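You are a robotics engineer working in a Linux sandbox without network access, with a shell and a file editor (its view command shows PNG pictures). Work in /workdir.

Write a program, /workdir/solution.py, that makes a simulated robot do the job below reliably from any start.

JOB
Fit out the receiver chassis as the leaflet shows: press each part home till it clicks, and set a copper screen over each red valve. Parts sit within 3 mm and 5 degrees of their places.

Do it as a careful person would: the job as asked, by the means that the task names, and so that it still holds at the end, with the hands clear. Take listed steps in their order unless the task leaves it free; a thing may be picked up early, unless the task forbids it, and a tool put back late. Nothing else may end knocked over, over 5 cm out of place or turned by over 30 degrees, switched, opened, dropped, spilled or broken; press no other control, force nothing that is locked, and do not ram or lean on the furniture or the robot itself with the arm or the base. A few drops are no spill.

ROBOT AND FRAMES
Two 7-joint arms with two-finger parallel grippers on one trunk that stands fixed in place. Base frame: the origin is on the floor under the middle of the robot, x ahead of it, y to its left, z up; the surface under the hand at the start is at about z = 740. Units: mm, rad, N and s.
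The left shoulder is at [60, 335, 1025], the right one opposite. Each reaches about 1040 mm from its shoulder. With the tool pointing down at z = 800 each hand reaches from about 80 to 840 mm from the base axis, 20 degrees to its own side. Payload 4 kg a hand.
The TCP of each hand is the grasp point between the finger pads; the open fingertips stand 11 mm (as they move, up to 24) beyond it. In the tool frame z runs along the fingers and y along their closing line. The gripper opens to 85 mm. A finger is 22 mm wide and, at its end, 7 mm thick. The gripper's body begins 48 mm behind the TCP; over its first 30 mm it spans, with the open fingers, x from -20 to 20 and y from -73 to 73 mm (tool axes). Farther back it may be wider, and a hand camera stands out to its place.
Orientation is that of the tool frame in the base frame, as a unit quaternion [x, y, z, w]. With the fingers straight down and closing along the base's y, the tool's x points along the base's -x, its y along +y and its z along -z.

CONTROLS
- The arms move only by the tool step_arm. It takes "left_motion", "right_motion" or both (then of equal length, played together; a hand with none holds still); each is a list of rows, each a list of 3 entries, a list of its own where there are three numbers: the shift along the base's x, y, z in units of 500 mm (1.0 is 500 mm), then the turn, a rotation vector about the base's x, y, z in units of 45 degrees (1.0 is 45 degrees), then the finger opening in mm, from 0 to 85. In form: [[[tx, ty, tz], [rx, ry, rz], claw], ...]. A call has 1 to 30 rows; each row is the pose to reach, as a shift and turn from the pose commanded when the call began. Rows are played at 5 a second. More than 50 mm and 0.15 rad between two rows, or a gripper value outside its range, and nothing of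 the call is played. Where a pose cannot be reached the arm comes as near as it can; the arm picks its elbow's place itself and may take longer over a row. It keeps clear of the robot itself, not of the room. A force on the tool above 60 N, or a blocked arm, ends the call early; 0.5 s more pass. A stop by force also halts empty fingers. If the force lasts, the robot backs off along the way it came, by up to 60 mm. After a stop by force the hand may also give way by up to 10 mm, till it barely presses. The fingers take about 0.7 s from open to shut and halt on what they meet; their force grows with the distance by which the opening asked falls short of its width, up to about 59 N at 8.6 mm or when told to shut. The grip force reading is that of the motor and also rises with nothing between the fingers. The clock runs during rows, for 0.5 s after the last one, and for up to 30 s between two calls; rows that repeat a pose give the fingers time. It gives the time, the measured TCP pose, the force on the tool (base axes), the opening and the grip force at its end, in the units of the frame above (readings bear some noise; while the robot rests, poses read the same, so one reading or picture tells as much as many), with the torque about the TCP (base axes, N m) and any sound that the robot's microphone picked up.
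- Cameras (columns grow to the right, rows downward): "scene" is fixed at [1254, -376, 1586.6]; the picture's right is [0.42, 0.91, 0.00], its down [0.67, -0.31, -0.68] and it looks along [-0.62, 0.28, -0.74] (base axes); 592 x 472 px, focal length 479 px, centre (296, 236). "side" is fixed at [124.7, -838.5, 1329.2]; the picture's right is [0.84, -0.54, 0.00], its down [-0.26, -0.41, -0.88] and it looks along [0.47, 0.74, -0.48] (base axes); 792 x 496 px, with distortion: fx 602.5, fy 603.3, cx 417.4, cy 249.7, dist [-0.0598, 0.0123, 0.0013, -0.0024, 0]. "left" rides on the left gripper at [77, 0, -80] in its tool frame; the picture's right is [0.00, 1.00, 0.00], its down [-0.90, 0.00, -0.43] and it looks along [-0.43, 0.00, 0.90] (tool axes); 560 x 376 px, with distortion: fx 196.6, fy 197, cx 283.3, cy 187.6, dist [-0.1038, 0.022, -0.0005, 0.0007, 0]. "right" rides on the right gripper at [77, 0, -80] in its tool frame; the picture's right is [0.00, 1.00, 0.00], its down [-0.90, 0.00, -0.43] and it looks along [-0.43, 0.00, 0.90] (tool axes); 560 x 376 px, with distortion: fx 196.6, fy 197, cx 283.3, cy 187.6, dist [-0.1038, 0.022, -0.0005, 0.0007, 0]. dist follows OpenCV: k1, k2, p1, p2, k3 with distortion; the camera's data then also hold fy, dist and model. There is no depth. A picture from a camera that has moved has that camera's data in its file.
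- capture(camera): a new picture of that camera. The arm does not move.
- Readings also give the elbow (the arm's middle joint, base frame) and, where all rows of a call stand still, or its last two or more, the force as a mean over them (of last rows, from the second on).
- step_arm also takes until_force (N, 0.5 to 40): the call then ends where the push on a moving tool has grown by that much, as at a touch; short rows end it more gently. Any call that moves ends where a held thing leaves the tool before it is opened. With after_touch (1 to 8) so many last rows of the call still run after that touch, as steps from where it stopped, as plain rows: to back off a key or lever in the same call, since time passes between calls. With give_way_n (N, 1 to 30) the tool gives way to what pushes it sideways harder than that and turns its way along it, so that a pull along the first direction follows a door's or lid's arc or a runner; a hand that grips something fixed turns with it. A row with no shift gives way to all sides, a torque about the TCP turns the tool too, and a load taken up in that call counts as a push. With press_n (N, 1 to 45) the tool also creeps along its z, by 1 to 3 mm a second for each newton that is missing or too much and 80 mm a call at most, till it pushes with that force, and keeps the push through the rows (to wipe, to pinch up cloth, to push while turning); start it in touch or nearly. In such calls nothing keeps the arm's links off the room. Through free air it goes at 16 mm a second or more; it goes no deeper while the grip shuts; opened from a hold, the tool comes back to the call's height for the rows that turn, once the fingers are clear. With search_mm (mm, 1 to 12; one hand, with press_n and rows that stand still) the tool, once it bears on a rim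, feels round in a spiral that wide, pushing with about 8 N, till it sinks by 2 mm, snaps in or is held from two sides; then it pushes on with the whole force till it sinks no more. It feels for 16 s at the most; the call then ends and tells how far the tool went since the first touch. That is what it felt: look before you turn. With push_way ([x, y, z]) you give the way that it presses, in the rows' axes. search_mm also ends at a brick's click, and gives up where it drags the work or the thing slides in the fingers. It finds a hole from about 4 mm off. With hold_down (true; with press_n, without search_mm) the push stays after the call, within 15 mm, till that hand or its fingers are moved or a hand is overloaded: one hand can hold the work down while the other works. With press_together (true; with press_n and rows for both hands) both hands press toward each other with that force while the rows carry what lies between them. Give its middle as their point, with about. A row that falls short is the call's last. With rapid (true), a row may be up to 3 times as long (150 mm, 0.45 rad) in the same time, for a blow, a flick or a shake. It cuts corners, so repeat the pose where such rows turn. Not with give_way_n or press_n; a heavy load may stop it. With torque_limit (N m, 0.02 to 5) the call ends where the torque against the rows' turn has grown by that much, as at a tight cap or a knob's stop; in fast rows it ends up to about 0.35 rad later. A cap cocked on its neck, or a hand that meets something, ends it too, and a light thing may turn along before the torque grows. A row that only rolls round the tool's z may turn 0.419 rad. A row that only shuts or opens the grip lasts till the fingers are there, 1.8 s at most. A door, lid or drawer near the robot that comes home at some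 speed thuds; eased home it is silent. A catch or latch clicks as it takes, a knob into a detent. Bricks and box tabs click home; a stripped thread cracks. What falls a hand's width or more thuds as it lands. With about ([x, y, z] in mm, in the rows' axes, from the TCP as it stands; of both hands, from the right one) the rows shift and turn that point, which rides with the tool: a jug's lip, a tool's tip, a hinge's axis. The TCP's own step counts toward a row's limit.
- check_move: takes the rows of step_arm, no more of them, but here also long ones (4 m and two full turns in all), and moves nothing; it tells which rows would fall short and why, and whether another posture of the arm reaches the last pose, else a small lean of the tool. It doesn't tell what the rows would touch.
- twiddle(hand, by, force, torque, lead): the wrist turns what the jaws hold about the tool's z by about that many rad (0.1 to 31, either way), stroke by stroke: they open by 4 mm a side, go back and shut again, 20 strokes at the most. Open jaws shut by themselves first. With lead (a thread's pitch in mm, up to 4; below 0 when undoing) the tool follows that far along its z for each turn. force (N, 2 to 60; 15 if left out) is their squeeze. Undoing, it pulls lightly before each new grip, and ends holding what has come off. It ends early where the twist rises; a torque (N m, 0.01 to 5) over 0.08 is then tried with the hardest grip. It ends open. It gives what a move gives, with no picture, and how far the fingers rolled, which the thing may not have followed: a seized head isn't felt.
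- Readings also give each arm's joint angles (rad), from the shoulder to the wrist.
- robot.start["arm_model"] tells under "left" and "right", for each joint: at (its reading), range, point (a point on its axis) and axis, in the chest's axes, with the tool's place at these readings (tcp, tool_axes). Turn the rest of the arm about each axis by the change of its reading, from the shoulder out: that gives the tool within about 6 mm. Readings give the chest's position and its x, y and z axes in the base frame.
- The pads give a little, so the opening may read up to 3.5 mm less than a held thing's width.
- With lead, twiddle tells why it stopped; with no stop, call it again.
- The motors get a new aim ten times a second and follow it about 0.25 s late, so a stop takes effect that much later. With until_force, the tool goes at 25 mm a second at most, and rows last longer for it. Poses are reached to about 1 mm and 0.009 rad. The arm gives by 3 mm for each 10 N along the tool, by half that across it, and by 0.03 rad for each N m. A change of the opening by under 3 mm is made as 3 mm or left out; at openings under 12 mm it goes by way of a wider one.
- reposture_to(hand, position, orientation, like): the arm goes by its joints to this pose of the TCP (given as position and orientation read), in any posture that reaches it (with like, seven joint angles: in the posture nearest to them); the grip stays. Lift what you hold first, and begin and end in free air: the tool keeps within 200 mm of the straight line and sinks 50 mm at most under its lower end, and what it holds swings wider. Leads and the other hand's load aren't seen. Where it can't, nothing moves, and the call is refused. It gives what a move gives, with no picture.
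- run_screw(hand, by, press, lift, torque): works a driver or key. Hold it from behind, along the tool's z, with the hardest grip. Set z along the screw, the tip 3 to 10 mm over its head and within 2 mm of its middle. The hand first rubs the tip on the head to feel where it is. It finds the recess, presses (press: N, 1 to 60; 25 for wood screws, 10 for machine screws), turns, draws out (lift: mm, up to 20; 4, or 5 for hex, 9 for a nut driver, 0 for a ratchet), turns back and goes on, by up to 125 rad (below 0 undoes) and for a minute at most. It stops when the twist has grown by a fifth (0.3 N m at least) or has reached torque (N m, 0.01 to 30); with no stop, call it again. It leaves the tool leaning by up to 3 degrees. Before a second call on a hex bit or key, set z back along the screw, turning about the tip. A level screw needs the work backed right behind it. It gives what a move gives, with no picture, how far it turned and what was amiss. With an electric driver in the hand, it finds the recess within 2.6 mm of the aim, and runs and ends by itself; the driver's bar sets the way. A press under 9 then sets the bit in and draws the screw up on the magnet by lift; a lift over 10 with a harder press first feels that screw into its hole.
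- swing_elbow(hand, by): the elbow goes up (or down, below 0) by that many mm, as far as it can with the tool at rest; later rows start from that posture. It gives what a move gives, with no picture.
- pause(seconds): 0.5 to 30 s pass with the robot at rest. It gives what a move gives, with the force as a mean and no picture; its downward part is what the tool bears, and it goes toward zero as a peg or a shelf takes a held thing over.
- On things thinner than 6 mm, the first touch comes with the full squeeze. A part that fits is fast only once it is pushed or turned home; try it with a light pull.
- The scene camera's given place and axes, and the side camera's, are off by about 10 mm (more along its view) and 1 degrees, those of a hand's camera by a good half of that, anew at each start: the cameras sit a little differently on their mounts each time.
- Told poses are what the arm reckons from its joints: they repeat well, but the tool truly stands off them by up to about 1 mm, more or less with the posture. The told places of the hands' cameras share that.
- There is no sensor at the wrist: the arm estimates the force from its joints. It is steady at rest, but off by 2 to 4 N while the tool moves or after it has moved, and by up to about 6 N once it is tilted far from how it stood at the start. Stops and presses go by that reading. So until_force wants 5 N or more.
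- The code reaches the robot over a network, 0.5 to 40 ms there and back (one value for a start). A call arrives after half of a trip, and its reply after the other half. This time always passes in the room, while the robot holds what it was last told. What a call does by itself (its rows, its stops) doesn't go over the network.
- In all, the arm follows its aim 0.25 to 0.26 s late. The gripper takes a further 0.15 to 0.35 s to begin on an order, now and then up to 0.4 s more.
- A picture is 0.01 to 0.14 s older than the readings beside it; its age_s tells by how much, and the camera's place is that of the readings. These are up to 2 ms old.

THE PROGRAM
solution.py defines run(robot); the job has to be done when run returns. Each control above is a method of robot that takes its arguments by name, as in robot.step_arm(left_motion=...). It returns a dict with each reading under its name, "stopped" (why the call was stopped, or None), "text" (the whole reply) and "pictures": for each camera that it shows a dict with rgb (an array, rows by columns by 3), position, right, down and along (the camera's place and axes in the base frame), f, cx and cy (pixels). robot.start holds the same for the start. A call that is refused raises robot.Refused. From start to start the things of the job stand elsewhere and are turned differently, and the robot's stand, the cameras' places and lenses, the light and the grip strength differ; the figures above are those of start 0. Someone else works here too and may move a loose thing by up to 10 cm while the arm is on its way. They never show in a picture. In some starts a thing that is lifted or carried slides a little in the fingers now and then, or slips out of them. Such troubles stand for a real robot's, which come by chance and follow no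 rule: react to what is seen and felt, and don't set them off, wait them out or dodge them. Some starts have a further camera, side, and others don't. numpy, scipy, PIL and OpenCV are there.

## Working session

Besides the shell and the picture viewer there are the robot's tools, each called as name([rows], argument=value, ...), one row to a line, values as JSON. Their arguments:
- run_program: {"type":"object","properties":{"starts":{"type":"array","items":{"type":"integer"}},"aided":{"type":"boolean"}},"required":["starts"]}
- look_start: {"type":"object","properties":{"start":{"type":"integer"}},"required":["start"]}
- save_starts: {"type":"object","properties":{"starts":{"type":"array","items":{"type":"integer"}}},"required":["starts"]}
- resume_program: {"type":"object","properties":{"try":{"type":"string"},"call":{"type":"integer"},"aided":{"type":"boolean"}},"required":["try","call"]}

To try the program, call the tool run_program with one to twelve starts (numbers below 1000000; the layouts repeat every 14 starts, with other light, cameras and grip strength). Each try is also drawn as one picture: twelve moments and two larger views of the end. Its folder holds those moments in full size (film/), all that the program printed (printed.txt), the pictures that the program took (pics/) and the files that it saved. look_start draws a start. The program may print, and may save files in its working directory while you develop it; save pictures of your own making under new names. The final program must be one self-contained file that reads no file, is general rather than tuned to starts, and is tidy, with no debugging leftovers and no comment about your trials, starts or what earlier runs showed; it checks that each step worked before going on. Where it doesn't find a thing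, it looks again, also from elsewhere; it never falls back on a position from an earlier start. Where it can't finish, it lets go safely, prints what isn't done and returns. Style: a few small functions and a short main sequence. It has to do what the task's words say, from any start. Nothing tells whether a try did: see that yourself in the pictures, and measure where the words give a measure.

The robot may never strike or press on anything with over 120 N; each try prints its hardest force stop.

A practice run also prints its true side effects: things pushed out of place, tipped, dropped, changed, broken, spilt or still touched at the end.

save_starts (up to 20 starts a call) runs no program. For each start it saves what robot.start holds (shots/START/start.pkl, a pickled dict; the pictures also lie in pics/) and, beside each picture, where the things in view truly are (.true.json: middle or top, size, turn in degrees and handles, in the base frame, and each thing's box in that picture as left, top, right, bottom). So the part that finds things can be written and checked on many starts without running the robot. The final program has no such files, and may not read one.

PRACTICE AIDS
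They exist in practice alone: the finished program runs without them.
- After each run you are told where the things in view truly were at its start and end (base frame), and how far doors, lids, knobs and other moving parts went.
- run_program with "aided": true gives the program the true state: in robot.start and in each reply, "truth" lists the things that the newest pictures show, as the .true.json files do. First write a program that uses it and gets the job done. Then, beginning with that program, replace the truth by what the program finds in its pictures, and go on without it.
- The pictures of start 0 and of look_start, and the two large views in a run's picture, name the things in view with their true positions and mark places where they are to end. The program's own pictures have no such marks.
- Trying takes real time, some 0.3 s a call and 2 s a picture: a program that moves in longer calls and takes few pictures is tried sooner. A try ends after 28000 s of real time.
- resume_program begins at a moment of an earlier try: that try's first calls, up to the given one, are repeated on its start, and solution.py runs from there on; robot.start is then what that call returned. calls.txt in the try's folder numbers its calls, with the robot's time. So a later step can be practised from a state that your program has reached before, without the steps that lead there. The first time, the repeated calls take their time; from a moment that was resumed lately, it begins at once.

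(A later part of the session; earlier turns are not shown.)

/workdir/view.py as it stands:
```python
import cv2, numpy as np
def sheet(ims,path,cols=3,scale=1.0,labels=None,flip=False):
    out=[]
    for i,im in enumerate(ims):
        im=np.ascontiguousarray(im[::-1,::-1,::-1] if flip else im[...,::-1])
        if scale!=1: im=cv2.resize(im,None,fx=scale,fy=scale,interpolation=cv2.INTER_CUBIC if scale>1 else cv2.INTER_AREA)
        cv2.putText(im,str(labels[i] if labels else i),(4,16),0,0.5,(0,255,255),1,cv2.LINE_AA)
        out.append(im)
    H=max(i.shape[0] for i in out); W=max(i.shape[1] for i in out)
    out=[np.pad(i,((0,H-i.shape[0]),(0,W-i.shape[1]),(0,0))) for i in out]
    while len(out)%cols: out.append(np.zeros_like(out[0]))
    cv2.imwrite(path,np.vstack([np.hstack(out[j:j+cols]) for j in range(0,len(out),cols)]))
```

run_program(starts=[100,101,102,103,104,105,106,107,108,109,110,111], aided=true)

```text
start 100: the program ran to its end; ended at 85 s after 45 calls; force stops 0; side effects: none; picture: runs/008_start100/film.png
truly, at the start (base frame, mm): copper screen middle [714.0, 230.0, 785.0], turned -70.0 degrees; copper screen middle [445.0, -479.0, 777.0], turned 173.0 degrees; green coil middle [563.0, 270.0, 763.0], turned 15.0 degrees; blue coil middle [488.0, 55.0, 755.0], turned -7.0 degrees; red valve middle [446.0, 193.0, 757.0], turned -100.0 degrees; red valve middle [637.0, 207.0, 790.0], turned -87.0 degrees; gold valve middle [811.0, -158.0, 755.0], turned 78.0 degrees; clear valve middle [838.0, 305.0, 756.0], turned 65.0 degrees; clear valve middle [467.0, -255.0, 760.0], turned 174.0 degrees; square filter can middle [633.0, 282.0, 782.0], turned -87.0 degrees; square filter can middle [639.0, -367.0, 782.0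], turned -93.0 degrees; smoothing capacitor middle [881.0, -415.0, 755.0], turned -22.0 degrees; smoothing capacitor middle [692.0, -383.0, 763.0], turned 159.0 degrees; large knob middle [597.0, 395.0, 758.0], turned 164.0 degrees; small knob middle [489.0, 269.0, 759.0], turned 98.0 degrees; small knob middle [761.0, -285.0, 759.0], turned 173.0 degrees
truly, at the end (base frame, mm): copper screen middle [714.0, 230.0, 785.0], turned -70.0 degrees; copper screen middle [445.0, -479.0, 777.0], turned 173.0 degrees; green coil middle [563.0, 270.0, 763.0], turned 15.0 degrees; blue coil middle [488.0, 55.0, 755.0], turned -7.0 degrees; red valve middle [446.0, 193.0, 757.0], turned -100.0 degrees; red valve middle [637.0, 207.0, 790.0], turned -87.0 degrees; gold valve middle [811.0, -158.0, 755.0], turned 78.0 degrees; clear valve middle [838.0, 305.0, 756.0], turned 65.0 degrees; clear valve middle [467.0, -255.0, 760.0], turned 174.0 degrees; square filter can middle [633.0, 282.0, 782.0], turned -87.0 degrees; square filter can middle [639.0, -367.0, 782.0], turned -93.0 degrees; smoothing capacitor middle [881.0, -415.0, 755.0], turned -22.0 degrees; smoothing capacitor middle [692.0, -383.0, 763.0], turned 159.0 degrees; large knob middle [597.0, 395.0, 758.0], turned 164.0 degrees; small knob middle [489.0, 269.0, 759.0], turned 98.0 degrees; small knob middle [761.0, -285.0, 759.0], turned 173.0 degrees
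chassis [653. -80. 784.] [(array([644., -59., 784.]), np.float32(10.578321)), (array([ 643., -119.,  784.]), np.float32(8.182374))]
   10.9 317   9.8 329   10.2 230   11.0 257
 right [-2.18  0.29 14.65] [-1.03  0.27 -0.95] [642.16 -50.52 784.  ] 0.25 0.2 35.2
   15.9 407   12.3 305   12.4 302
 left [ 2.02  0.9  -8.64] [-0.78  0.35 -0.35] [642.15 -49.74 784.  ] -0.11 0.26 72.0
time 85.0

start 101: the program ran to its end; ended at 90 s after 44 calls; force stops 0; side effects: none; picture: runs/008_start101/film.png
truly, at the start (base frame, mm): copper screen middle [909.0, 316.0, 777.0], turned -152.0 degrees; copper screen middle [642.0, -244.0, 785.0], turned 169.0 degrees; green coil middle [773.0, 500.0, 755.0], turned -5.0 degrees; blue coil middle [535.0, 509.0, 755.0], turned -57.0 degrees; red valve middle [561.0, 368.0, 763.0], turned 153.0 degrees; red valve middle [671.0, 249.0, 790.0], turned -89.0 degrees; gold valve middle [876.0, -300.0, 756.0], turned -14.0 degrees; clear valve middle [716.0, 391.0, 763.0], turned -111.0 degrees; clear valve middle [593.0, -507.0, 755.0], turned 1.0 degrees; square filter can middle [670.0, 324.0, 782.0], turned -89.0 degrees; square filter can middle [677.0, -325.0, 782.0], turned -90.0 degrees; smoothing capacitor middle [534.0, -327.0, 763.0], turned 93.0 degrees; smoothing capacitor middle [653.0, -444.0, 761.0], turned -81.0 degrees; large knob middle [511.0, 50.0, 751.0], turned -71.0 degrees; small knob middle [755.0, 258.0, 759.0], turned -65.0 degrees; small knob middle [953.0, -284.0, 751.0], turned -38.0 degrees
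truly, at the end (base frame, mm): copper screen middle [909.0, 316.0, 777.0], turned -152.0 degrees; copper screen middle [642.0, -244.0, 785.0], turned 169.0 degrees; green coil middle [773.0, 500.0, 755.0], turned -5.0 degrees; blue coil middle [535.0, 509.0, 755.0], turned -57.0 degrees; red valve middle [561.0, 368.0, 763.0], turned 153.0 degrees; red valve middle [671.0, 249.0, 790.0], turned -89.0 degrees; gold valve middle [876.0, -300.0, 756.0], turned -14.0 degrees; clear valve middle [716.0, 391.0, 763.0], turned -111.0 degrees; clear valve middle [593.0, -507.0, 755.0], turned 1.0 degrees; square filter can middle [670.0, 324.0, 782.0], turned -89.0 degrees; square filter can middle [677.0, -325.0, 782.0], turned -90.0 degrees; smoothing capacitor middle [534.0, -327.0, 763.0], turned 93.0 degrees; smoothing capacitor middle [653.0, -444.0, 761.0], turned -81.0 degrees; large knob middle [511.0, 50.0, 751.0], turned -71.0 degrees; small knob middle [755.0, 258.0, 759.0], turned -65.0 degrees; small knob middle [953.0, -284.0, 751.0], turned -38.0 degrees
chassis [689.  16. 784.] [(array([692.,   4., 784.]), np.float32(14.450204)), (array([694.,   1., 784.]), np.float32(8.482966))]
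   14.9 318   22.7 355   23.0 341   15.5 267
 right [ 0.24  2.54 -5.8 ] [-0.12  0.38  0.31] [692.75   0.37 784.  ] -0.2 0.22 37.7
   12.6 392   7.2 250   7.6 253
 left [ -2.59   0.33 -11.2 ] [-0.1   0.5  -0.12] [692.26   0.24 784.  ] -0.06 0.21 74.7
time 90.2

start 102: the program ran to its end; ended at 91 s after 44 calls; force stops 0; side effects: none; picture: runs/008_start102/film.png
truly, at the start (base frame, mm): copper screen middle [727.0, 353.0, 785.0], turned 43.0 degrees; copper screen middle [870.0, -144.0, 761.0], turned 132.0 degrees; green coil middle [589.0, 352.0, 763.0], turned 146.0 degrees; blue coil middle [796.0, 342.0, 763.0], turned -173.0 degrees; red valve middle [654.0, 528.0, 758.0], turned 42.0 degrees; red valve middle [667.0, 316.0, 790.0], turned -80.0 degrees; gold valve middle [494.0, -232.0, 755.0], turned -75.0 degrees; clear valve middle [875.0, 397.0, 755.0], turned -102.0 degrees; clear valve middle [581.0, -437.0, 755.0], turned -177.0 degrees; square filter can middle [655.0, 390.0, 782.0], turned -80.0 degrees; square filter can middle [701.0, -283.0, 782.0], turned -88.0 degrees; smoothing capacitor middle [502.0, 0.0, 755.0], turned 137.0 degrees; smoothing capacitor middle [717.0, -410.0, 759.0], turned -26.0 degrees; large knob middle [530.0, 104.0, 751.0], turned 178.0 degrees; small knob middle [763.0, 516.0, 759.0], turned -100.0 degrees; small knob middle [538.0, -102.0, 751.0], turned -142.0 degrees
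truly, at the end (base frame, mm): copper screen middle [727.0, 353.0, 785.0], turned 43.0 degrees; copper screen middle [870.0, -144.0, 761.0], turned 132.0 degrees; green coil middle [589.0, 352.0, 763.0], turned 146.0 degrees; blue coil middle [796.0, 342.0, 763.0], turned -173.0 degrees; red valve middle [654.0, 528.0, 758.0], turned 42.0 degrees; red valve middle [667.0, 316.0, 790.0], turned -80.0 degrees; gold valve middle [494.0, -232.0, 755.0], turned -75.0 degrees; clear valve middle [875.0, 397.0, 755.0], turned -102.0 degrees; clear valve middle [581.0, -437.0, 755.0], turned -177.0 degrees; square filter can middle [655.0, 390.0, 782.0], turned -80.0 degrees; square filter can middle [701.0, -283.0, 782.0], turned -88.0 degrees; smoothing capacitor middle [502.0, 0.0, 755.0], turned 137.0 degrees; smoothing capacitor middle [717.0, -410.0, 759.0], turned -26.0 degrees; large knob middle [530.0, 104.0, 751.0], turned 178.0 degrees; small knob middle [763.0, 516.0, 759.0], turned -100.0 degrees; small knob middle [538.0, -102.0, 751.0], turned -142.0 degrees
chassis [688.99  21.74 784.  ] [(array([690.41,  48.7 , 784.  ]), np.float32(20.164297)), (array([689.26, -11.32, 784.  ]), np.float32(13.8727045))]
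   20.2 311   27.1 409   24.1 350   17.6 302
 left [-0.66  0.8   7.66] [ 0.37 -0.54  0.02] [692.37  49.59 784.  ] -0.01 0.2 37.1
   46.0 396   36.1 354   32.5 298
 right [ 3.86  0.58 -3.16] [ 0.1   0.02 -0.38] [692.21  50.69 784.  ] -0.41 0.19 74.7
time 90.8

start 103: the program ran to its end; ended at 87 s after 43 calls; force stops 0; side effects: none; picture: runs/008_start103/film.png
truly, at the start (base frame, mm): copper screen middle [439.0, 304.0, 777.0], turned 176.0 degrees; copper screen middle [511.0, -167.0, 785.0], turned -1.0 degrees; green coil middle [848.0, 272.0, 755.0], turned -164.0 degrees; blue coil middle [460.0, 74.0, 755.0], turned 75.0 degrees; red valve middle [768.0, 357.0, 763.0], turned 96.0 degrees; red valve middle [627.0, 300.0, 790.0], turned -90.0 degrees; gold valve middle [581.0, -212.0, 764.0], turned 37.0 degrees; clear valve middle [737.0, 418.0, 763.0], turned -169.0 degrees; clear valve middle [479.0, -106.0, 755.0], turned 147.0 degrees; square filter can middle [627.0, 375.0, 782.0], turned -90.0 degrees; square filter can middle [627.0, -275.0, 782.0], turned -90.0 degrees; smoothing capacitor middle [846.0, -144.0, 755.0], turned 53.0 degrees; smoothing capacitor middle [517.0, -294.0, 763.0], turned -79.0 degrees; large knob middle [480.0, 218.0, 751.0], turned -34.0 degrees; small knob middle [565.0, 455.0, 759.0], turned 28.0 degrees; small knob middle [497.0, -424.0, 751.0], turned 24.0 degrees
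truly, at the end (base frame, mm): copper screen middle [439.0, 304.0, 777.0], turned 176.0 degrees; copper screen middle [511.0, -167.0, 785.0], turned -1.0 degrees; green coil middle [848.0, 272.0, 755.0], turned -164.0 degrees; blue coil middle [460.0, 74.0, 755.0], turned 75.0 degrees; red valve middle [768.0, 357.0, 763.0], turned 96.0 degrees; red valve middle [627.0, 300.0, 790.0], turned -90.0 degrees; gold valve middle [581.0, -212.0, 764.0], turned 37.0 degrees; clear valve middle [737.0, 418.0, 763.0], turned -169.0 degrees; clear valve middle [479.0, -106.0, 755.0], turned 147.0 degrees; square filter can middle [627.0, 375.0, 782.0], turned -90.0 degrees; square filter can middle [627.0, -275.0, 782.0], turned -90.0 degrees; smoothing capacitor middle [846.0, -144.0, 755.0], turned 53.0 degrees; smoothing capacitor middle [517.0, -294.0, 763.0], turned -79.0 degrees; large knob middle [480.0, 218.0, 751.0], turned -34.0 degrees; small knob middle [565.0, 455.0, 759.0], turned 28.0 degrees; small knob middle [497.0, -424.0, 751.0], turned 24.0 degrees
chassis [640.99  34.26 784.  ] [(array([642.89,  55.39, 784.  ]), np.float32(27.919922)), (array([642.04,  -4.74, 784.  ]), np.float32(20.365475))]
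   29.0 303   33.7 399   29.8 320   27.2 298
 left [-0.54 -4.31  8.13] [0.72 0.43 0.07] [641.37  50.87 784.  ] -0.14 0.2 38.2
   19.4 285   25.7 332   20.1 299
 right [-2.48  6.45 -8.74] [-0.43  1.27  0.44] [640.92  50.12 784.  ] 0.08 0.19 73.1
time 87.5

start 104: the program ran to its end; ended at 89 s after 43 calls; force stops 0; side effects: none; picture: runs/008_start104/film.png
truly, at the start (base frame, mm): copper screen middle [468.0, 300.0, 785.0], turned -100.0 degrees; copper screen middle [466.0, -54.0, 777.0], turned -16.0 degrees; green coil middle [571.0, 448.0, 763.0], turned -165.0 degrees; blue coil middle [425.0, 461.0, 755.0], turned 133.0 degrees; red valve middle [533.0, 547.0, 755.0], turned -65.0 degrees; red valve middle [612.0, 291.0, 790.0], turned -92.0 degrees; gold valve middle [713.0, -178.0, 764.0], turned 113.0 degrees; clear valve middle [822.0, 308.0, 756.0], turned 118.0 degrees; clear valve middle [420.0, -197.0, 755.0], turned -121.0 degrees; square filter can middle [615.0, 365.0, 782.0], turned -92.0 degrees; square filter can middle [628.0, -271.0, 782.0], turned -87.0 degrees; smoothing capacitor middle [483.0, -336.0, 763.0], turned -146.0 degrees; smoothing capacitor middle [611.0, -213.0, 763.0], turned -43.0 degrees; large knob middle [817.0, 467.0, 751.0], turned -104.0 degrees; small knob middle [484.0, 17.0, 751.0], turned 79.0 degrees; small knob middle [595.0, -454.0, 751.0], turned -24.0 degrees
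truly, at the end (base frame, mm): copper screen middle [468.0, 300.0, 785.0], turned -100.0 degrees; copper screen middle [466.0, -54.0, 777.0], turned -16.0 degrees; green coil middle [571.0, 448.0, 763.0], turned -165.0 degrees; blue coil middle [425.0, 461.0, 755.0], turned 133.0 degrees; red valve middle [533.0, 547.0, 755.0], turned -65.0 degrees; red valve middle [612.0, 291.0, 790.0], turned -92.0 degrees; gold valve middle [713.0, -178.0, 764.0], turned 113.0 degrees; clear valve middle [822.0, 308.0, 756.0], turned 118.0 degrees; clear valve middle [420.0, -197.0, 755.0], turned -121.0 degrees; square filter can middle [615.0, 365.0, 782.0], turned -92.0 degrees; square filter can middle [628.0, -271.0, 782.0], turned -87.0 degrees; smoothing capacitor middle [483.0, -336.0, 763.0], turned -146.0 degrees; smoothing capacitor middle [611.0, -213.0, 763.0], turned -43.0 degrees; large knob middle [817.0, 467.0, 751.0], turned -104.0 degrees; small knob middle [484.0, 17.0, 751.0], turned 79.0 degrees; small knob middle [595.0, -454.0, 751.0], turned -24.0 degrees
chassis [646.99  28.26 784.  ] [(array([645.89,  49.23, 784.  ]), np.float32(16.919762)), (array([647.88,  -7.74, 784.  ]), np.float32(12.026239))]
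   17.5 322   22.9 406   18.9 323   13.8 286
 left [ 1.8  -1.72 -1.15] [-0.69  1.14  0.12] [642.1   49.97 784.  ] 0.11 0.16 39.4
   20.9 376   18.6 334   15.9 290
 right [ 2.66 -6.58  4.01] [ 1.1  -1.07  0.19] [641.47  51.51 784.  ] 0.05 0.21 76.3
time 89.4

start 105: the program ran to its end; ended at 89 s after 43 calls; force stops 0; side effects: none; picture: runs/008_start105/film.png
truly, at the start (base frame, mm): copper screen middle [830.0, 189.0, 761.0], turned 98.0 degrees; copper screen middle [920.0, -329.0, 777.0], turned -74.0 degrees; green coil middle [705.0, 472.0, 755.0], turned 79.0 degrees; blue coil middle [459.0, 403.0, 755.0], turned 80.0 degrees; red valve middle [557.0, 173.0, 763.0], turned -22.0 degrees; red valve middle [627.0, 200.0, 790.0], turned -90.0 degrees; gold valve middle [797.0, -230.0, 755.0], turned -179.0 degrees; clear valve middle [588.0, 278.0, 764.0], turned 0.0 degrees; clear valve middle [476.0, -175.0, 755.0], turned 74.0 degrees; square filter can middle [627.0, 275.0, 782.0], turned -90.0 degrees; square filter can middle [627.0, -375.0, 782.0], turned -90.0 degrees; smoothing capacitor middle [478.0, -66.0, 755.0], turned 180.0 degrees; smoothing capacitor middle [440.0, -290.0, 755.0], turned -65.0 degrees; large knob middle [443.0, 291.0, 751.0], turned 24.0 degrees; small knob middle [436.0, 193.0, 751.0], turned -28.0 degrees; small knob middle [661.0, -551.0, 751.0], turned -155.0 degrees
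truly, at the end (base frame, mm): copper screen middle [830.0, 189.0, 761.0], turned 98.0 degrees; copper screen middle [920.0, -329.0, 777.0], turned -74.0 degrees; green coil middle [705.0, 472.0, 755.0], turned 79.0 degrees; blue coil middle [459.0, 403.0, 755.0], turned 80.0 degrees; red valve middle [557.0, 173.0, 763.0], turned -22.0 degrees; red valve middle [627.0, 200.0, 790.0], turned -90.0 degrees; gold valve middle [797.0, -230.0, 755.0], turned -179.0 degrees; clear valve middle [588.0, 278.0, 764.0], turned 0.0 degrees; clear valve middle [476.0, -175.0, 755.0], turned 74.0 degrees; square filter can middle [627.0, 275.0, 782.0], turned -90.0 degrees; square filter can middle [627.0, -375.0, 782.0], turned -90.0 degrees; smoothing capacitor middle [478.0, -66.0, 755.0], turned 180.0 degrees; smoothing capacitor middle [440.0, -290.0, 755.0], turned -65.0 degrees; large knob middle [443.0, 291.0, 751.0], turned 24.0 degrees; small knob middle [436.0, 193.0, 751.0], turned -28.0 degrees; small knob middle [661.0, -551.0, 751.0], turned -155.0 degrees
chassis [635. -26. 784.] [(array([641., -50., 784.]), np.float32(12.128505)), (array([649., -47., 784.]), np.float32(7.1326885))]
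   12.8 335   16.3 387   20.4 375   12.7 270
 right [ 1.19 -2.26  6.53] [-0.    0.43  0.58] [643.08 -49.91 784.  ] -0.19 0.21 39.6
   9.9 215   10.8 291   8.8 313
 left [ -1.18  -5.05 -10.82] [ 0.49 -0.98 -0.59] [642.18 -51.09 784.  ] 0.11 0.18 76.3
time 89.4

start 106: the program ran to its end; ended at 89 s after 43 calls; force stops 0; side effects: none; picture: runs/008_start106/film.png
truly, at the start (base frame, mm): copper screen middle [457.0, 247.0, 777.0], turned -87.0 degrees; copper screen middle [820.0, -307.0, 761.0], turned 91.0 degrees; green coil middle [767.0, 393.0, 763.0], turned -138.0 degrees; blue coil middle [646.0, 550.0, 755.0], turned 46.0 degrees; red valve middle [501.0, 378.0, 764.0], turned -27.0 degrees; red valve middle [622.0, 317.0, 790.0], turned -93.0 degrees; gold valve middle [492.0, -334.0, 763.0], turned -39.0 degrees; clear valve middle [496.0, 190.0, 755.0], turned -114.0 degrees; clear valve middle [490.0, -202.0, 763.0], turned -49.0 degrees; square filter can middle [626.0, 392.0, 782.0], turned -93.0 degrees; square filter can middle [627.0, -275.0, 782.0], turned -90.0 degrees; smoothing capacitor middle [698.0, -460.0, 755.0], turned 72.0 degrees; smoothing capacitor middle [464.0, -67.0, 755.0], turned -125.0 degrees; large knob middle [554.0, 405.0, 759.0], turned -165.0 degrees; small knob middle [497.0, 575.0, 751.0], turned -54.0 degrees; small knob middle [516.0, -459.0, 751.0], turned 0.0 degrees
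truly, at the end (base frame, mm): copper screen middle [457.0, 247.0, 777.0], turned -87.0 degrees; copper screen middle [820.0, -307.0, 761.0], turned 91.0 degrees; green coil middle [767.0, 393.0, 763.0], turned -138.0 degrees; blue coil middle [646.0, 550.0, 755.0], turned 46.0 degrees; red valve middle [501.0, 378.0, 764.0], turned -27.0 degrees; red valve middle [622.0, 317.0, 790.0], turned -93.0 degrees; gold valve middle [492.0, -334.0, 763.0], turned -39.0 degrees; clear valve middle [496.0, 190.0, 755.0], turned -114.0 degrees; clear valve middle [490.0, -202.0, 763.0], turned -49.0 degrees; square filter can middle [626.0, 392.0, 782.0], turned -93.0 degrees; square filter can middle [627.0, -275.0, 782.0], turned -90.0 degrees; smoothing capacitor middle [698.0, -460.0, 755.0], turned 72.0 degrees; smoothing capacitor middle [464.0, -67.0, 755.0], turned -125.0 degrees; large knob middle [554.0, 405.0, 759.0], turned -165.0 degrees; small knob middle [497.0, 575.0, 751.0], turned -54.0 degrees; small knob middle [516.0, -459.0, 751.0], turned 0.0 degrees
chassis [647.  28. 784.] [(array([641.,  46., 784.]), np.float32(30.990913)), (array([643., -14., 784.]), np.float32(21.138046))]
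   32.0 344   45.1 408   35.1 342   27.9 294
 left [-2.57  4.45  2.84] [ 0.21  0.44 -0.75] [642.56  49.96 784.  ] -0.2 0.17 39.3
   39.8 392   38.0 340   33.3 304
 right [ 1.45 -1.59 -3.02] [-0.89 -0.12  1.25] [640.82  51.62 784.  ] -0.38 0.2 75.8
time 88.6

start 107: the program ran to its end; ended at 89 s after 43 calls; force stops 0; side effects: none; picture: runs/008_start107/film.png
truly, at the start (base frame, mm): copper screen middle [468.0, 452.0, 777.0], turned 16.0 degrees; copper screen middle [579.0, -531.0, 777.0], turned 98.0 degrees; green coil middle [478.0, 115.0, 755.0], turned -30.0 degrees; blue coil middle [569.0, 260.0, 763.0], turned 56.0 degrees; red valve middle [642.0, 461.0, 755.0], turned -171.0 degrees; red valve middle [639.0, 201.0, 790.0], turned -90.0 degrees; gold valve middle [684.0, -548.0, 755.0], turned 148.0 degrees; clear valve middle [711.0, 223.0, 764.0], turned -158.0 degrees; clear valve middle [770.0, -358.0, 763.0], turned 163.0 degrees; square filter can middle [639.0, 276.0, 782.0], turned -90.0 degrees; square filter can middle [630.0, -367.0, 782.0], turned -93.0 degrees; smoothing capacitor middle [451.0, -202.0, 755.0], turned -138.0 degrees; smoothing capacitor middle [501.0, -541.0, 755.0], turned -5.0 degrees; large knob middle [449.0, 23.0, 751.0], turned 72.0 degrees; small knob middle [491.0, 216.0, 759.0], turned -50.0 degrees; small knob middle [867.0, -469.0, 751.0], turned 77.0 degrees
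truly, at the end (base frame, mm): copper screen middle [468.0, 452.0, 777.0], turned 16.0 degrees; copper screen middle [579.0, -531.0, 777.0], turned 98.0 degrees; green coil middle [478.0, 115.0, 755.0], turned -30.0 degrees; blue coil middle [569.0, 260.0, 763.0], turned 56.0 degrees; red valve middle [642.0, 461.0, 755.0], turned -171.0 degrees; red valve middle [639.0, 201.0, 790.0], turned -90.0 degrees; gold valve middle [684.0, -548.0, 755.0], turned 148.0 degrees; clear valve middle [711.0, 223.0, 764.0], turned -158.0 degrees; clear valve middle [770.0, -358.0, 763.0], turned 163.0 degrees; square filter can middle [639.0, 276.0, 782.0], turned -90.0 degrees; square filter can middle [630.0, -367.0, 782.0], turned -93.0 degrees; smoothing capacitor middle [451.0, -202.0, 755.0], turned -138.0 degrees; smoothing capacitor middle [501.0, -541.0, 755.0], turned -5.0 degrees; large knob middle [449.0, 23.0, 751.0], turned 72.0 degrees; small knob middle [491.0, 216.0, 759.0], turned -50.0 degrees; small knob middle [867.0, -469.0, 751.0], turned 77.0 degrees
chassis [647. -44. 784.] [(array([641., -56., 784.]), np.float32(7.099885)), (array([616., -50., 784.]), np.float32(5.6391873))]
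   7.1 280   7.3 352   7.4 159   6.8 263
 right [ -2.87  -4.29 -11.02] [ 0.62 -0.49 -0.43] [643.1  -49.64 784.  ] -0.12 0.2 39.0
   16.4 398   12.9 290   11.0 272
 left [-3.11 -0.61  0.4 ] [ 0.05 -0.18 -1.39] [642.21 -51.15 784.  ] 0.38 0.2 75.4
time 88.5

start 108: the program ran to its end; ended at 87 s after 43 calls; force stops 0; side effects: none; picture: runs/008_start108/film.png
truly, at the start (base frame, mm): copper screen middle [650.0, 536.0, 777.0], turned 160.0 degrees; copper screen middle [839.0, -198.0, 761.0], turned 95.0 degrees; green coil middle [527.0, 309.0, 763.0], turned 140.0 degrees; blue coil middle [446.0, 403.0, 755.0], turned 179.0 degrees; red valve middle [426.0, 309.0, 755.0], turned 119.0 degrees; red valve middle [627.0, 300.0, 790.0], turned -90.0 degrees; gold valve middle [587.0, -169.0, 763.0], turned 0.0 degrees; clear valve middle [544.0, 552.0, 755.0], turned 146.0 degrees; clear valve middle [533.0, -461.0, 755.0], turned -26.0 degrees; square filter can middle [627.0, 375.0, 782.0], turned -90.0 degrees; square filter can middle [627.0, -275.0, 782.0], turned -90.0 degrees; smoothing capacitor middle [720.0, -409.0, 759.0], turned -145.0 degrees; smoothing capacitor middle [777.0, -377.0, 762.0], turned 0.0 degrees; large knob middle [785.0, 462.0, 756.0], turned -67.0 degrees; small knob middle [483.0, 203.0, 751.0], turned -58.0 degrees; small knob middle [461.0, 0.0, 751.0], turned -3.0 degrees
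truly, at the end (base frame, mm): copper screen middle [650.0, 536.0, 777.0], turned 160.0 degrees; copper screen middle [839.0, -198.0, 761.0], turned 95.0 degrees; green coil middle [527.0, 309.0, 763.0], turned 140.0 degrees; blue coil middle [446.0, 403.0, 755.0], turned 179.0 degrees; red valve middle [426.0, 309.0, 755.0], turned 119.0 degrees; red valve middle [627.0, 300.0, 790.0], turned -90.0 degrees; gold valve middle [587.0, -169.0, 763.0], turned 0.0 degrees; clear valve middle [544.0, 552.0, 755.0], turned 146.0 degrees; clear valve middle [533.0, -461.0, 755.0], turned -26.0 degrees; square filter can middle [627.0, 375.0, 782.0], turned -90.0 degrees; square filter can middle [627.0, -275.0, 782.0], turned -90.0 degrees; smoothing capacitor middle [720.0, -409.0, 759.0], turned -145.0 degrees; smoothing capacitor middle [777.0, -377.0, 762.0], turned 0.0 degrees; large knob middle [785.0, 462.0, 756.0], turned -67.0 degrees; small knob middle [483.0, 203.0, 751.0], turned -58.0 degrees; small knob middle [461.0, 0.0, 751.0], turned -3.0 degrees
chassis [635.  28. 784.] [(array([635.,  55., 784.]), np.float32(19.427553)), (array([637.,  -5., 784.]), np.float32(13.340124))]
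   19.8 276   20.4 369   21.2 303   15.9 281
 left [-3.71 -4.99 -6.11] [ 0.27 -0.23 -0.65] [642.7   49.76 784.  ] 0.01 0.28 39.8
   28.8 382   27.8 350   21.8 291
 right [-3.73 -2.47  1.35] [-1.09 -0.62 -1.85] [642.76  50.6  784.  ] 0.77 0.17 74.4
time 87.0

start 109: the program ran to its end; ended at 90 s after 43 calls; force stops 0; side effects: none; picture: runs/008_start109/film.png
truly, at the start (base frame, mm): copper screen middle [698.0, 326.0, 785.0], turned -52.0 degrees; copper screen middle [817.0, -112.0, 777.0], turned -30.0 degrees; green coil middle [799.0, 157.0, 755.0], turned -101.0 degrees; blue coil middle [792.0, 508.0, 755.0], turned 2.0 degrees; red valve middle [765.0, 384.0, 763.0], turned 97.0 degrees; red valve middle [627.0, 300.0, 790.0], turned -90.0 degrees; gold valve middle [493.0, -143.0, 758.0], turned -178.0 degrees; clear valve middle [605.0, 536.0, 755.0], turned -168.0 degrees; clear valve middle [807.0, -199.0, 758.0], turned 0.0 degrees; square filter can middle [627.0, 375.0, 782.0], turned -90.0 degrees; square filter can middle [627.0, -275.0, 782.0], turned -90.0 degrees; smoothing capacitor middle [482.0, -202.0, 763.0], turned 63.0 degrees; smoothing capacitor middle [583.0, -272.0, 763.0], turned -23.0 degrees; large knob middle [497.0, 551.0, 751.0], turned 102.0 degrees; small knob middle [493.0, 212.0, 751.0], turned 122.0 degrees; small knob middle [464.0, -80.0, 751.0], turned -153.0 degrees
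truly, at the end (base frame, mm): copper screen middle [698.0, 326.0, 785.0], turned -52.0 degrees; copper screen middle [817.0, -112.0, 777.0], turned -30.0 degrees; green coil middle [799.0, 157.0, 755.0], turned -101.0 degrees; blue coil middle [792.0, 508.0, 755.0], turned 2.0 degrees; red valve middle [765.0, 384.0, 763.0], turned 97.0 degrees; red valve middle [627.0, 300.0, 790.0], turned -90.0 degrees; gold valve middle [493.0, -143.0, 758.0], turned -178.0 degrees; clear valve middle [605.0, 536.0, 755.0], turned -168.0 degrees; clear valve middle [807.0, -199.0, 758.0], turned 0.0 degrees; square filter can middle [627.0, 375.0, 782.0], turned -90.0 degrees; square filter can middle [627.0, -275.0, 782.0], turned -90.0 degrees; smoothing capacitor middle [482.0, -202.0, 763.0], turned 63.0 degrees; smoothing capacitor middle [583.0, -272.0, 763.0], turned -23.0 degrees; large knob middle [497.0, 551.0, 751.0], turned 102.0 degrees; small knob middle [493.0, 212.0, 751.0], turned 122.0 degrees; small knob middle [464.0, -80.0, 751.0], turned -153.0 degrees
chassis [640.99  22.26 784.  ] [(array([645.89,  43.55, 784.  ]), np.float32(18.313707)), (array([645.03, -16.58, 784.  ]), np.float32(13.962843))]
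   19.4 315   23.1 400   21.2 316   15.8 269
 left [1.39 4.26 6.27] [-0.22 -0.07  1.24] [642.05  49.21 784.  ] 0.12 0.25 38.5
   20.3 372   17.4 338   15.4 299
 right [-6.61 -4.63 -6.53] [-0.04 -0.16  0.19] [641.69  49.37 784.  ] -0.47 0.21 76.0
time 90.3

start 110: the program ran to its end; ended at 60 s after 32 calls; force stops 0; side effects: none; picture: runs/008_start110/film.png
truly, at the start (base frame, mm): copper screen middle [315.0, 807.0, 785.0], turned 154.0 degrees; copper screen middle [299.0, 417.0, 777.0], turned 139.0 degrees; green coil middle [262.0, 878.0, 763.0], turned 7.0 degrees; blue coil middle [191.0, 834.0, 763.0], turned -13.0 degrees; red valve middle [439.0, 757.0, 755.0], turned -7.0 degrees; red valve middle [217.0, 730.0, 790.0], turned -42.0 degrees; gold valve middle [679.0, 546.0, 755.0], turned -31.0 degrees; clear valve middle [14.0, 891.0, 755.0], turned -50.0 degrees; clear valve middle [508.0, 335.0, 763.0], turned -85.0 degrees; square filter can middle [161.0, 780.0, 782.0], turned -42.0 degrees; square filter can middle [638.0, 320.0, 782.0], turned -45.0 degrees; smoothing capacitor middle [649.0, 446.0, 763.0], turned -22.0 degrees; smoothing capacitor middle [467.0, 228.0, 755.0], turned -9.0 degrees; large knob middle [218.0, 1013.0, 751.0], turned -134.0 degrees; small knob middle [151.0, 660.0, 759.0], turned -159.0 degrees; small knob middle [638.0, 118.0, 751.0], turned -14.0 degrees
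truly, at the end (base frame, mm): copper screen middle [315.0, 807.0, 785.0], turned 154.0 degrees; copper screen middle [299.0, 417.0, 777.0], turned 139.0 degrees; green coil middle [262.0, 878.0, 763.0], turned 7.0 degrees; blue coil middle [191.0, 834.0, 763.0], turned -13.0 degrees; red valve middle [439.0, 757.0, 755.0], turned -7.0 degrees; red valve middle [217.0, 730.0, 790.0], turned -42.0 degrees; gold valve middle [679.0, 546.0, 755.0], turned -31.0 degrees; clear valve middle [14.0, 891.0, 755.0], turned -50.0 degrees; clear valve middle [508.0, 335.0, 763.0], turned -85.0 degrees; square filter can middle [161.0, 780.0, 782.0], turned -42.0 degrees; square filter can middle [638.0, 320.0, 782.0], turned -45.0 degrees; smoothing capacitor middle [649.0, 446.0, 763.0], turned -22.0 degrees; smoothing capacitor middle [467.0, 228.0, 755.0], turned -9.0 degrees; large knob middle [218.0, 1013.0, 751.0], turned -134.0 degrees; small knob middle [151.0, 660.0, 759.0], turned -159.0 degrees; small knob middle [638.0, 118.0, 751.0], turned -14.0 degrees
chassis [417.54 571.54 784.  ] [(array([421.78, 558.81, 784.  ]), np.float32(27.611334)), (array([423.19, 568.71, 784.  ]), np.float32(12.907016))]
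   27.6 346   24.2 391   16.8 302
 left [-2.39 -1.79  8.53] [ 0.04 -0.19  0.3 ] [418.71 559.9  784.  ] 45.1 0.22 33.4
no view -170 230
time 59.9

start 111: the program ran to its end; ended at 90 s after 45 calls; force stops 0; side effects: none; picture: runs/008_start111/film.png
truly, at the start (base frame, mm): copper screen middle [771.0, 350.0, 785.0], turned 141.0 degrees; copper screen middle [579.0, -141.0, 785.0], turned -72.0 degrees; green coil middle [588.0, 505.0, 763.0], turned -17.0 degrees; blue coil middle [663.0, 572.0, 758.0], turned 152.0 degrees; red valve middle [505.0, 333.0, 763.0], turned -46.0 degrees; red valve middle [645.0, 364.0, 790.0], turned -84.0 degrees; gold valve middle [749.0, -207.0, 764.0], turned -106.0 degrees; clear valve middle [495.0, 447.0, 764.0], turned 45.0 degrees; clear valve middle [803.0, -40.0, 755.0], turned -113.0 degrees; square filter can middle [638.0, 439.0, 782.0], turned -84.0 degrees; square filter can middle [638.0, -246.0, 782.0], turned -93.0 degrees; smoothing capacitor middle [487.0, -286.0, 763.0], turned 78.0 degrees; smoothing capacitor middle [776.0, -271.0, 763.0], turned 134.0 degrees; large knob middle [574.0, 435.0, 759.0], turned -169.0 degrees; small knob middle [440.0, 533.0, 751.0], turned 26.0 degrees; small knob middle [766.0, -335.0, 759.0], turned 15.0 degrees
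truly, at the end (base frame, mm): copper screen middle [771.0, 350.0, 785.0], turned 141.0 degrees; copper screen middle [579.0, -141.0, 785.0], turned -72.0 degrees; green coil middle [588.0, 505.0, 763.0], turned -17.0 degrees; blue coil middle [663.0, 572.0, 758.0], turned 152.0 degrees; red valve middle [505.0, 333.0, 763.0], turned -46.0 degrees; red valve middle [645.0, 364.0, 790.0], turned -84.0 degrees; gold valve middle [749.0, -207.0, 764.0], turned -106.0 degrees; clear valve middle [495.0, 447.0, 764.0], turned 45.0 degrees; clear valve middle [803.0, -40.0, 755.0], turned -113.0 degrees; square filter can middle [638.0, 439.0, 782.0], turned -84.0 degrees; square filter can middle [638.0, -246.0, 782.0], turned -93.0 degrees; smoothing capacitor middle [487.0, -286.0, 763.0], turned 78.0 degrees; smoothing capacitor middle [776.0, -271.0, 763.0], turned 134.0 degrees; large knob middle [574.0, 435.0, 759.0], turned -169.0 degrees; small knob middle [440.0, 533.0, 751.0], turned 26.0 degrees; small knob middle [766.0, -335.0, 759.0], turned 15.0 degrees
chassis [646.99  75.74 784.  ] [(array([645.72, 108.85, 784.  ]), np.float32(21.72279)), (array([647.58,  48.67, 784.  ]), np.float32(13.828696))]
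   22.0 283   29.9 374   23.3 321   23.0 284
 left [ 4.43 -5.46 -0.21] [0.89 0.4  0.88] [641.63  99.79 784.  ] 0.15 0.21 40.6
   29.3 362   26.3 338   23.3 293
 right [ 0.18  0.96 -1.63] [1.32 1.31 1.23] [642.19 100.53 784.  ] -1.1 0.24 76.2
time 90.0
```

```bash
cd /workdir
cat > v1.py <<'E'
import pickle,numpy as np
from view import sheet
ims=[];lab=[]
for k,idx in((107,(3,4,5,6)),(100,(4,5,6,7)),(105,(10,11,12,13))):
    L=pickle.load(open(f'runs/008_start{k}/log.pkl','rb'))['log']
    for i in idx: ims.append(L[i]['pic']['rgb'][:330]); lab.append(f"{k} {i} {L[i]['tag']}")
sheet(ims,'tmp/a.png',3,1.1,lab)
E
python v1.py
```

```text
(no output)
```

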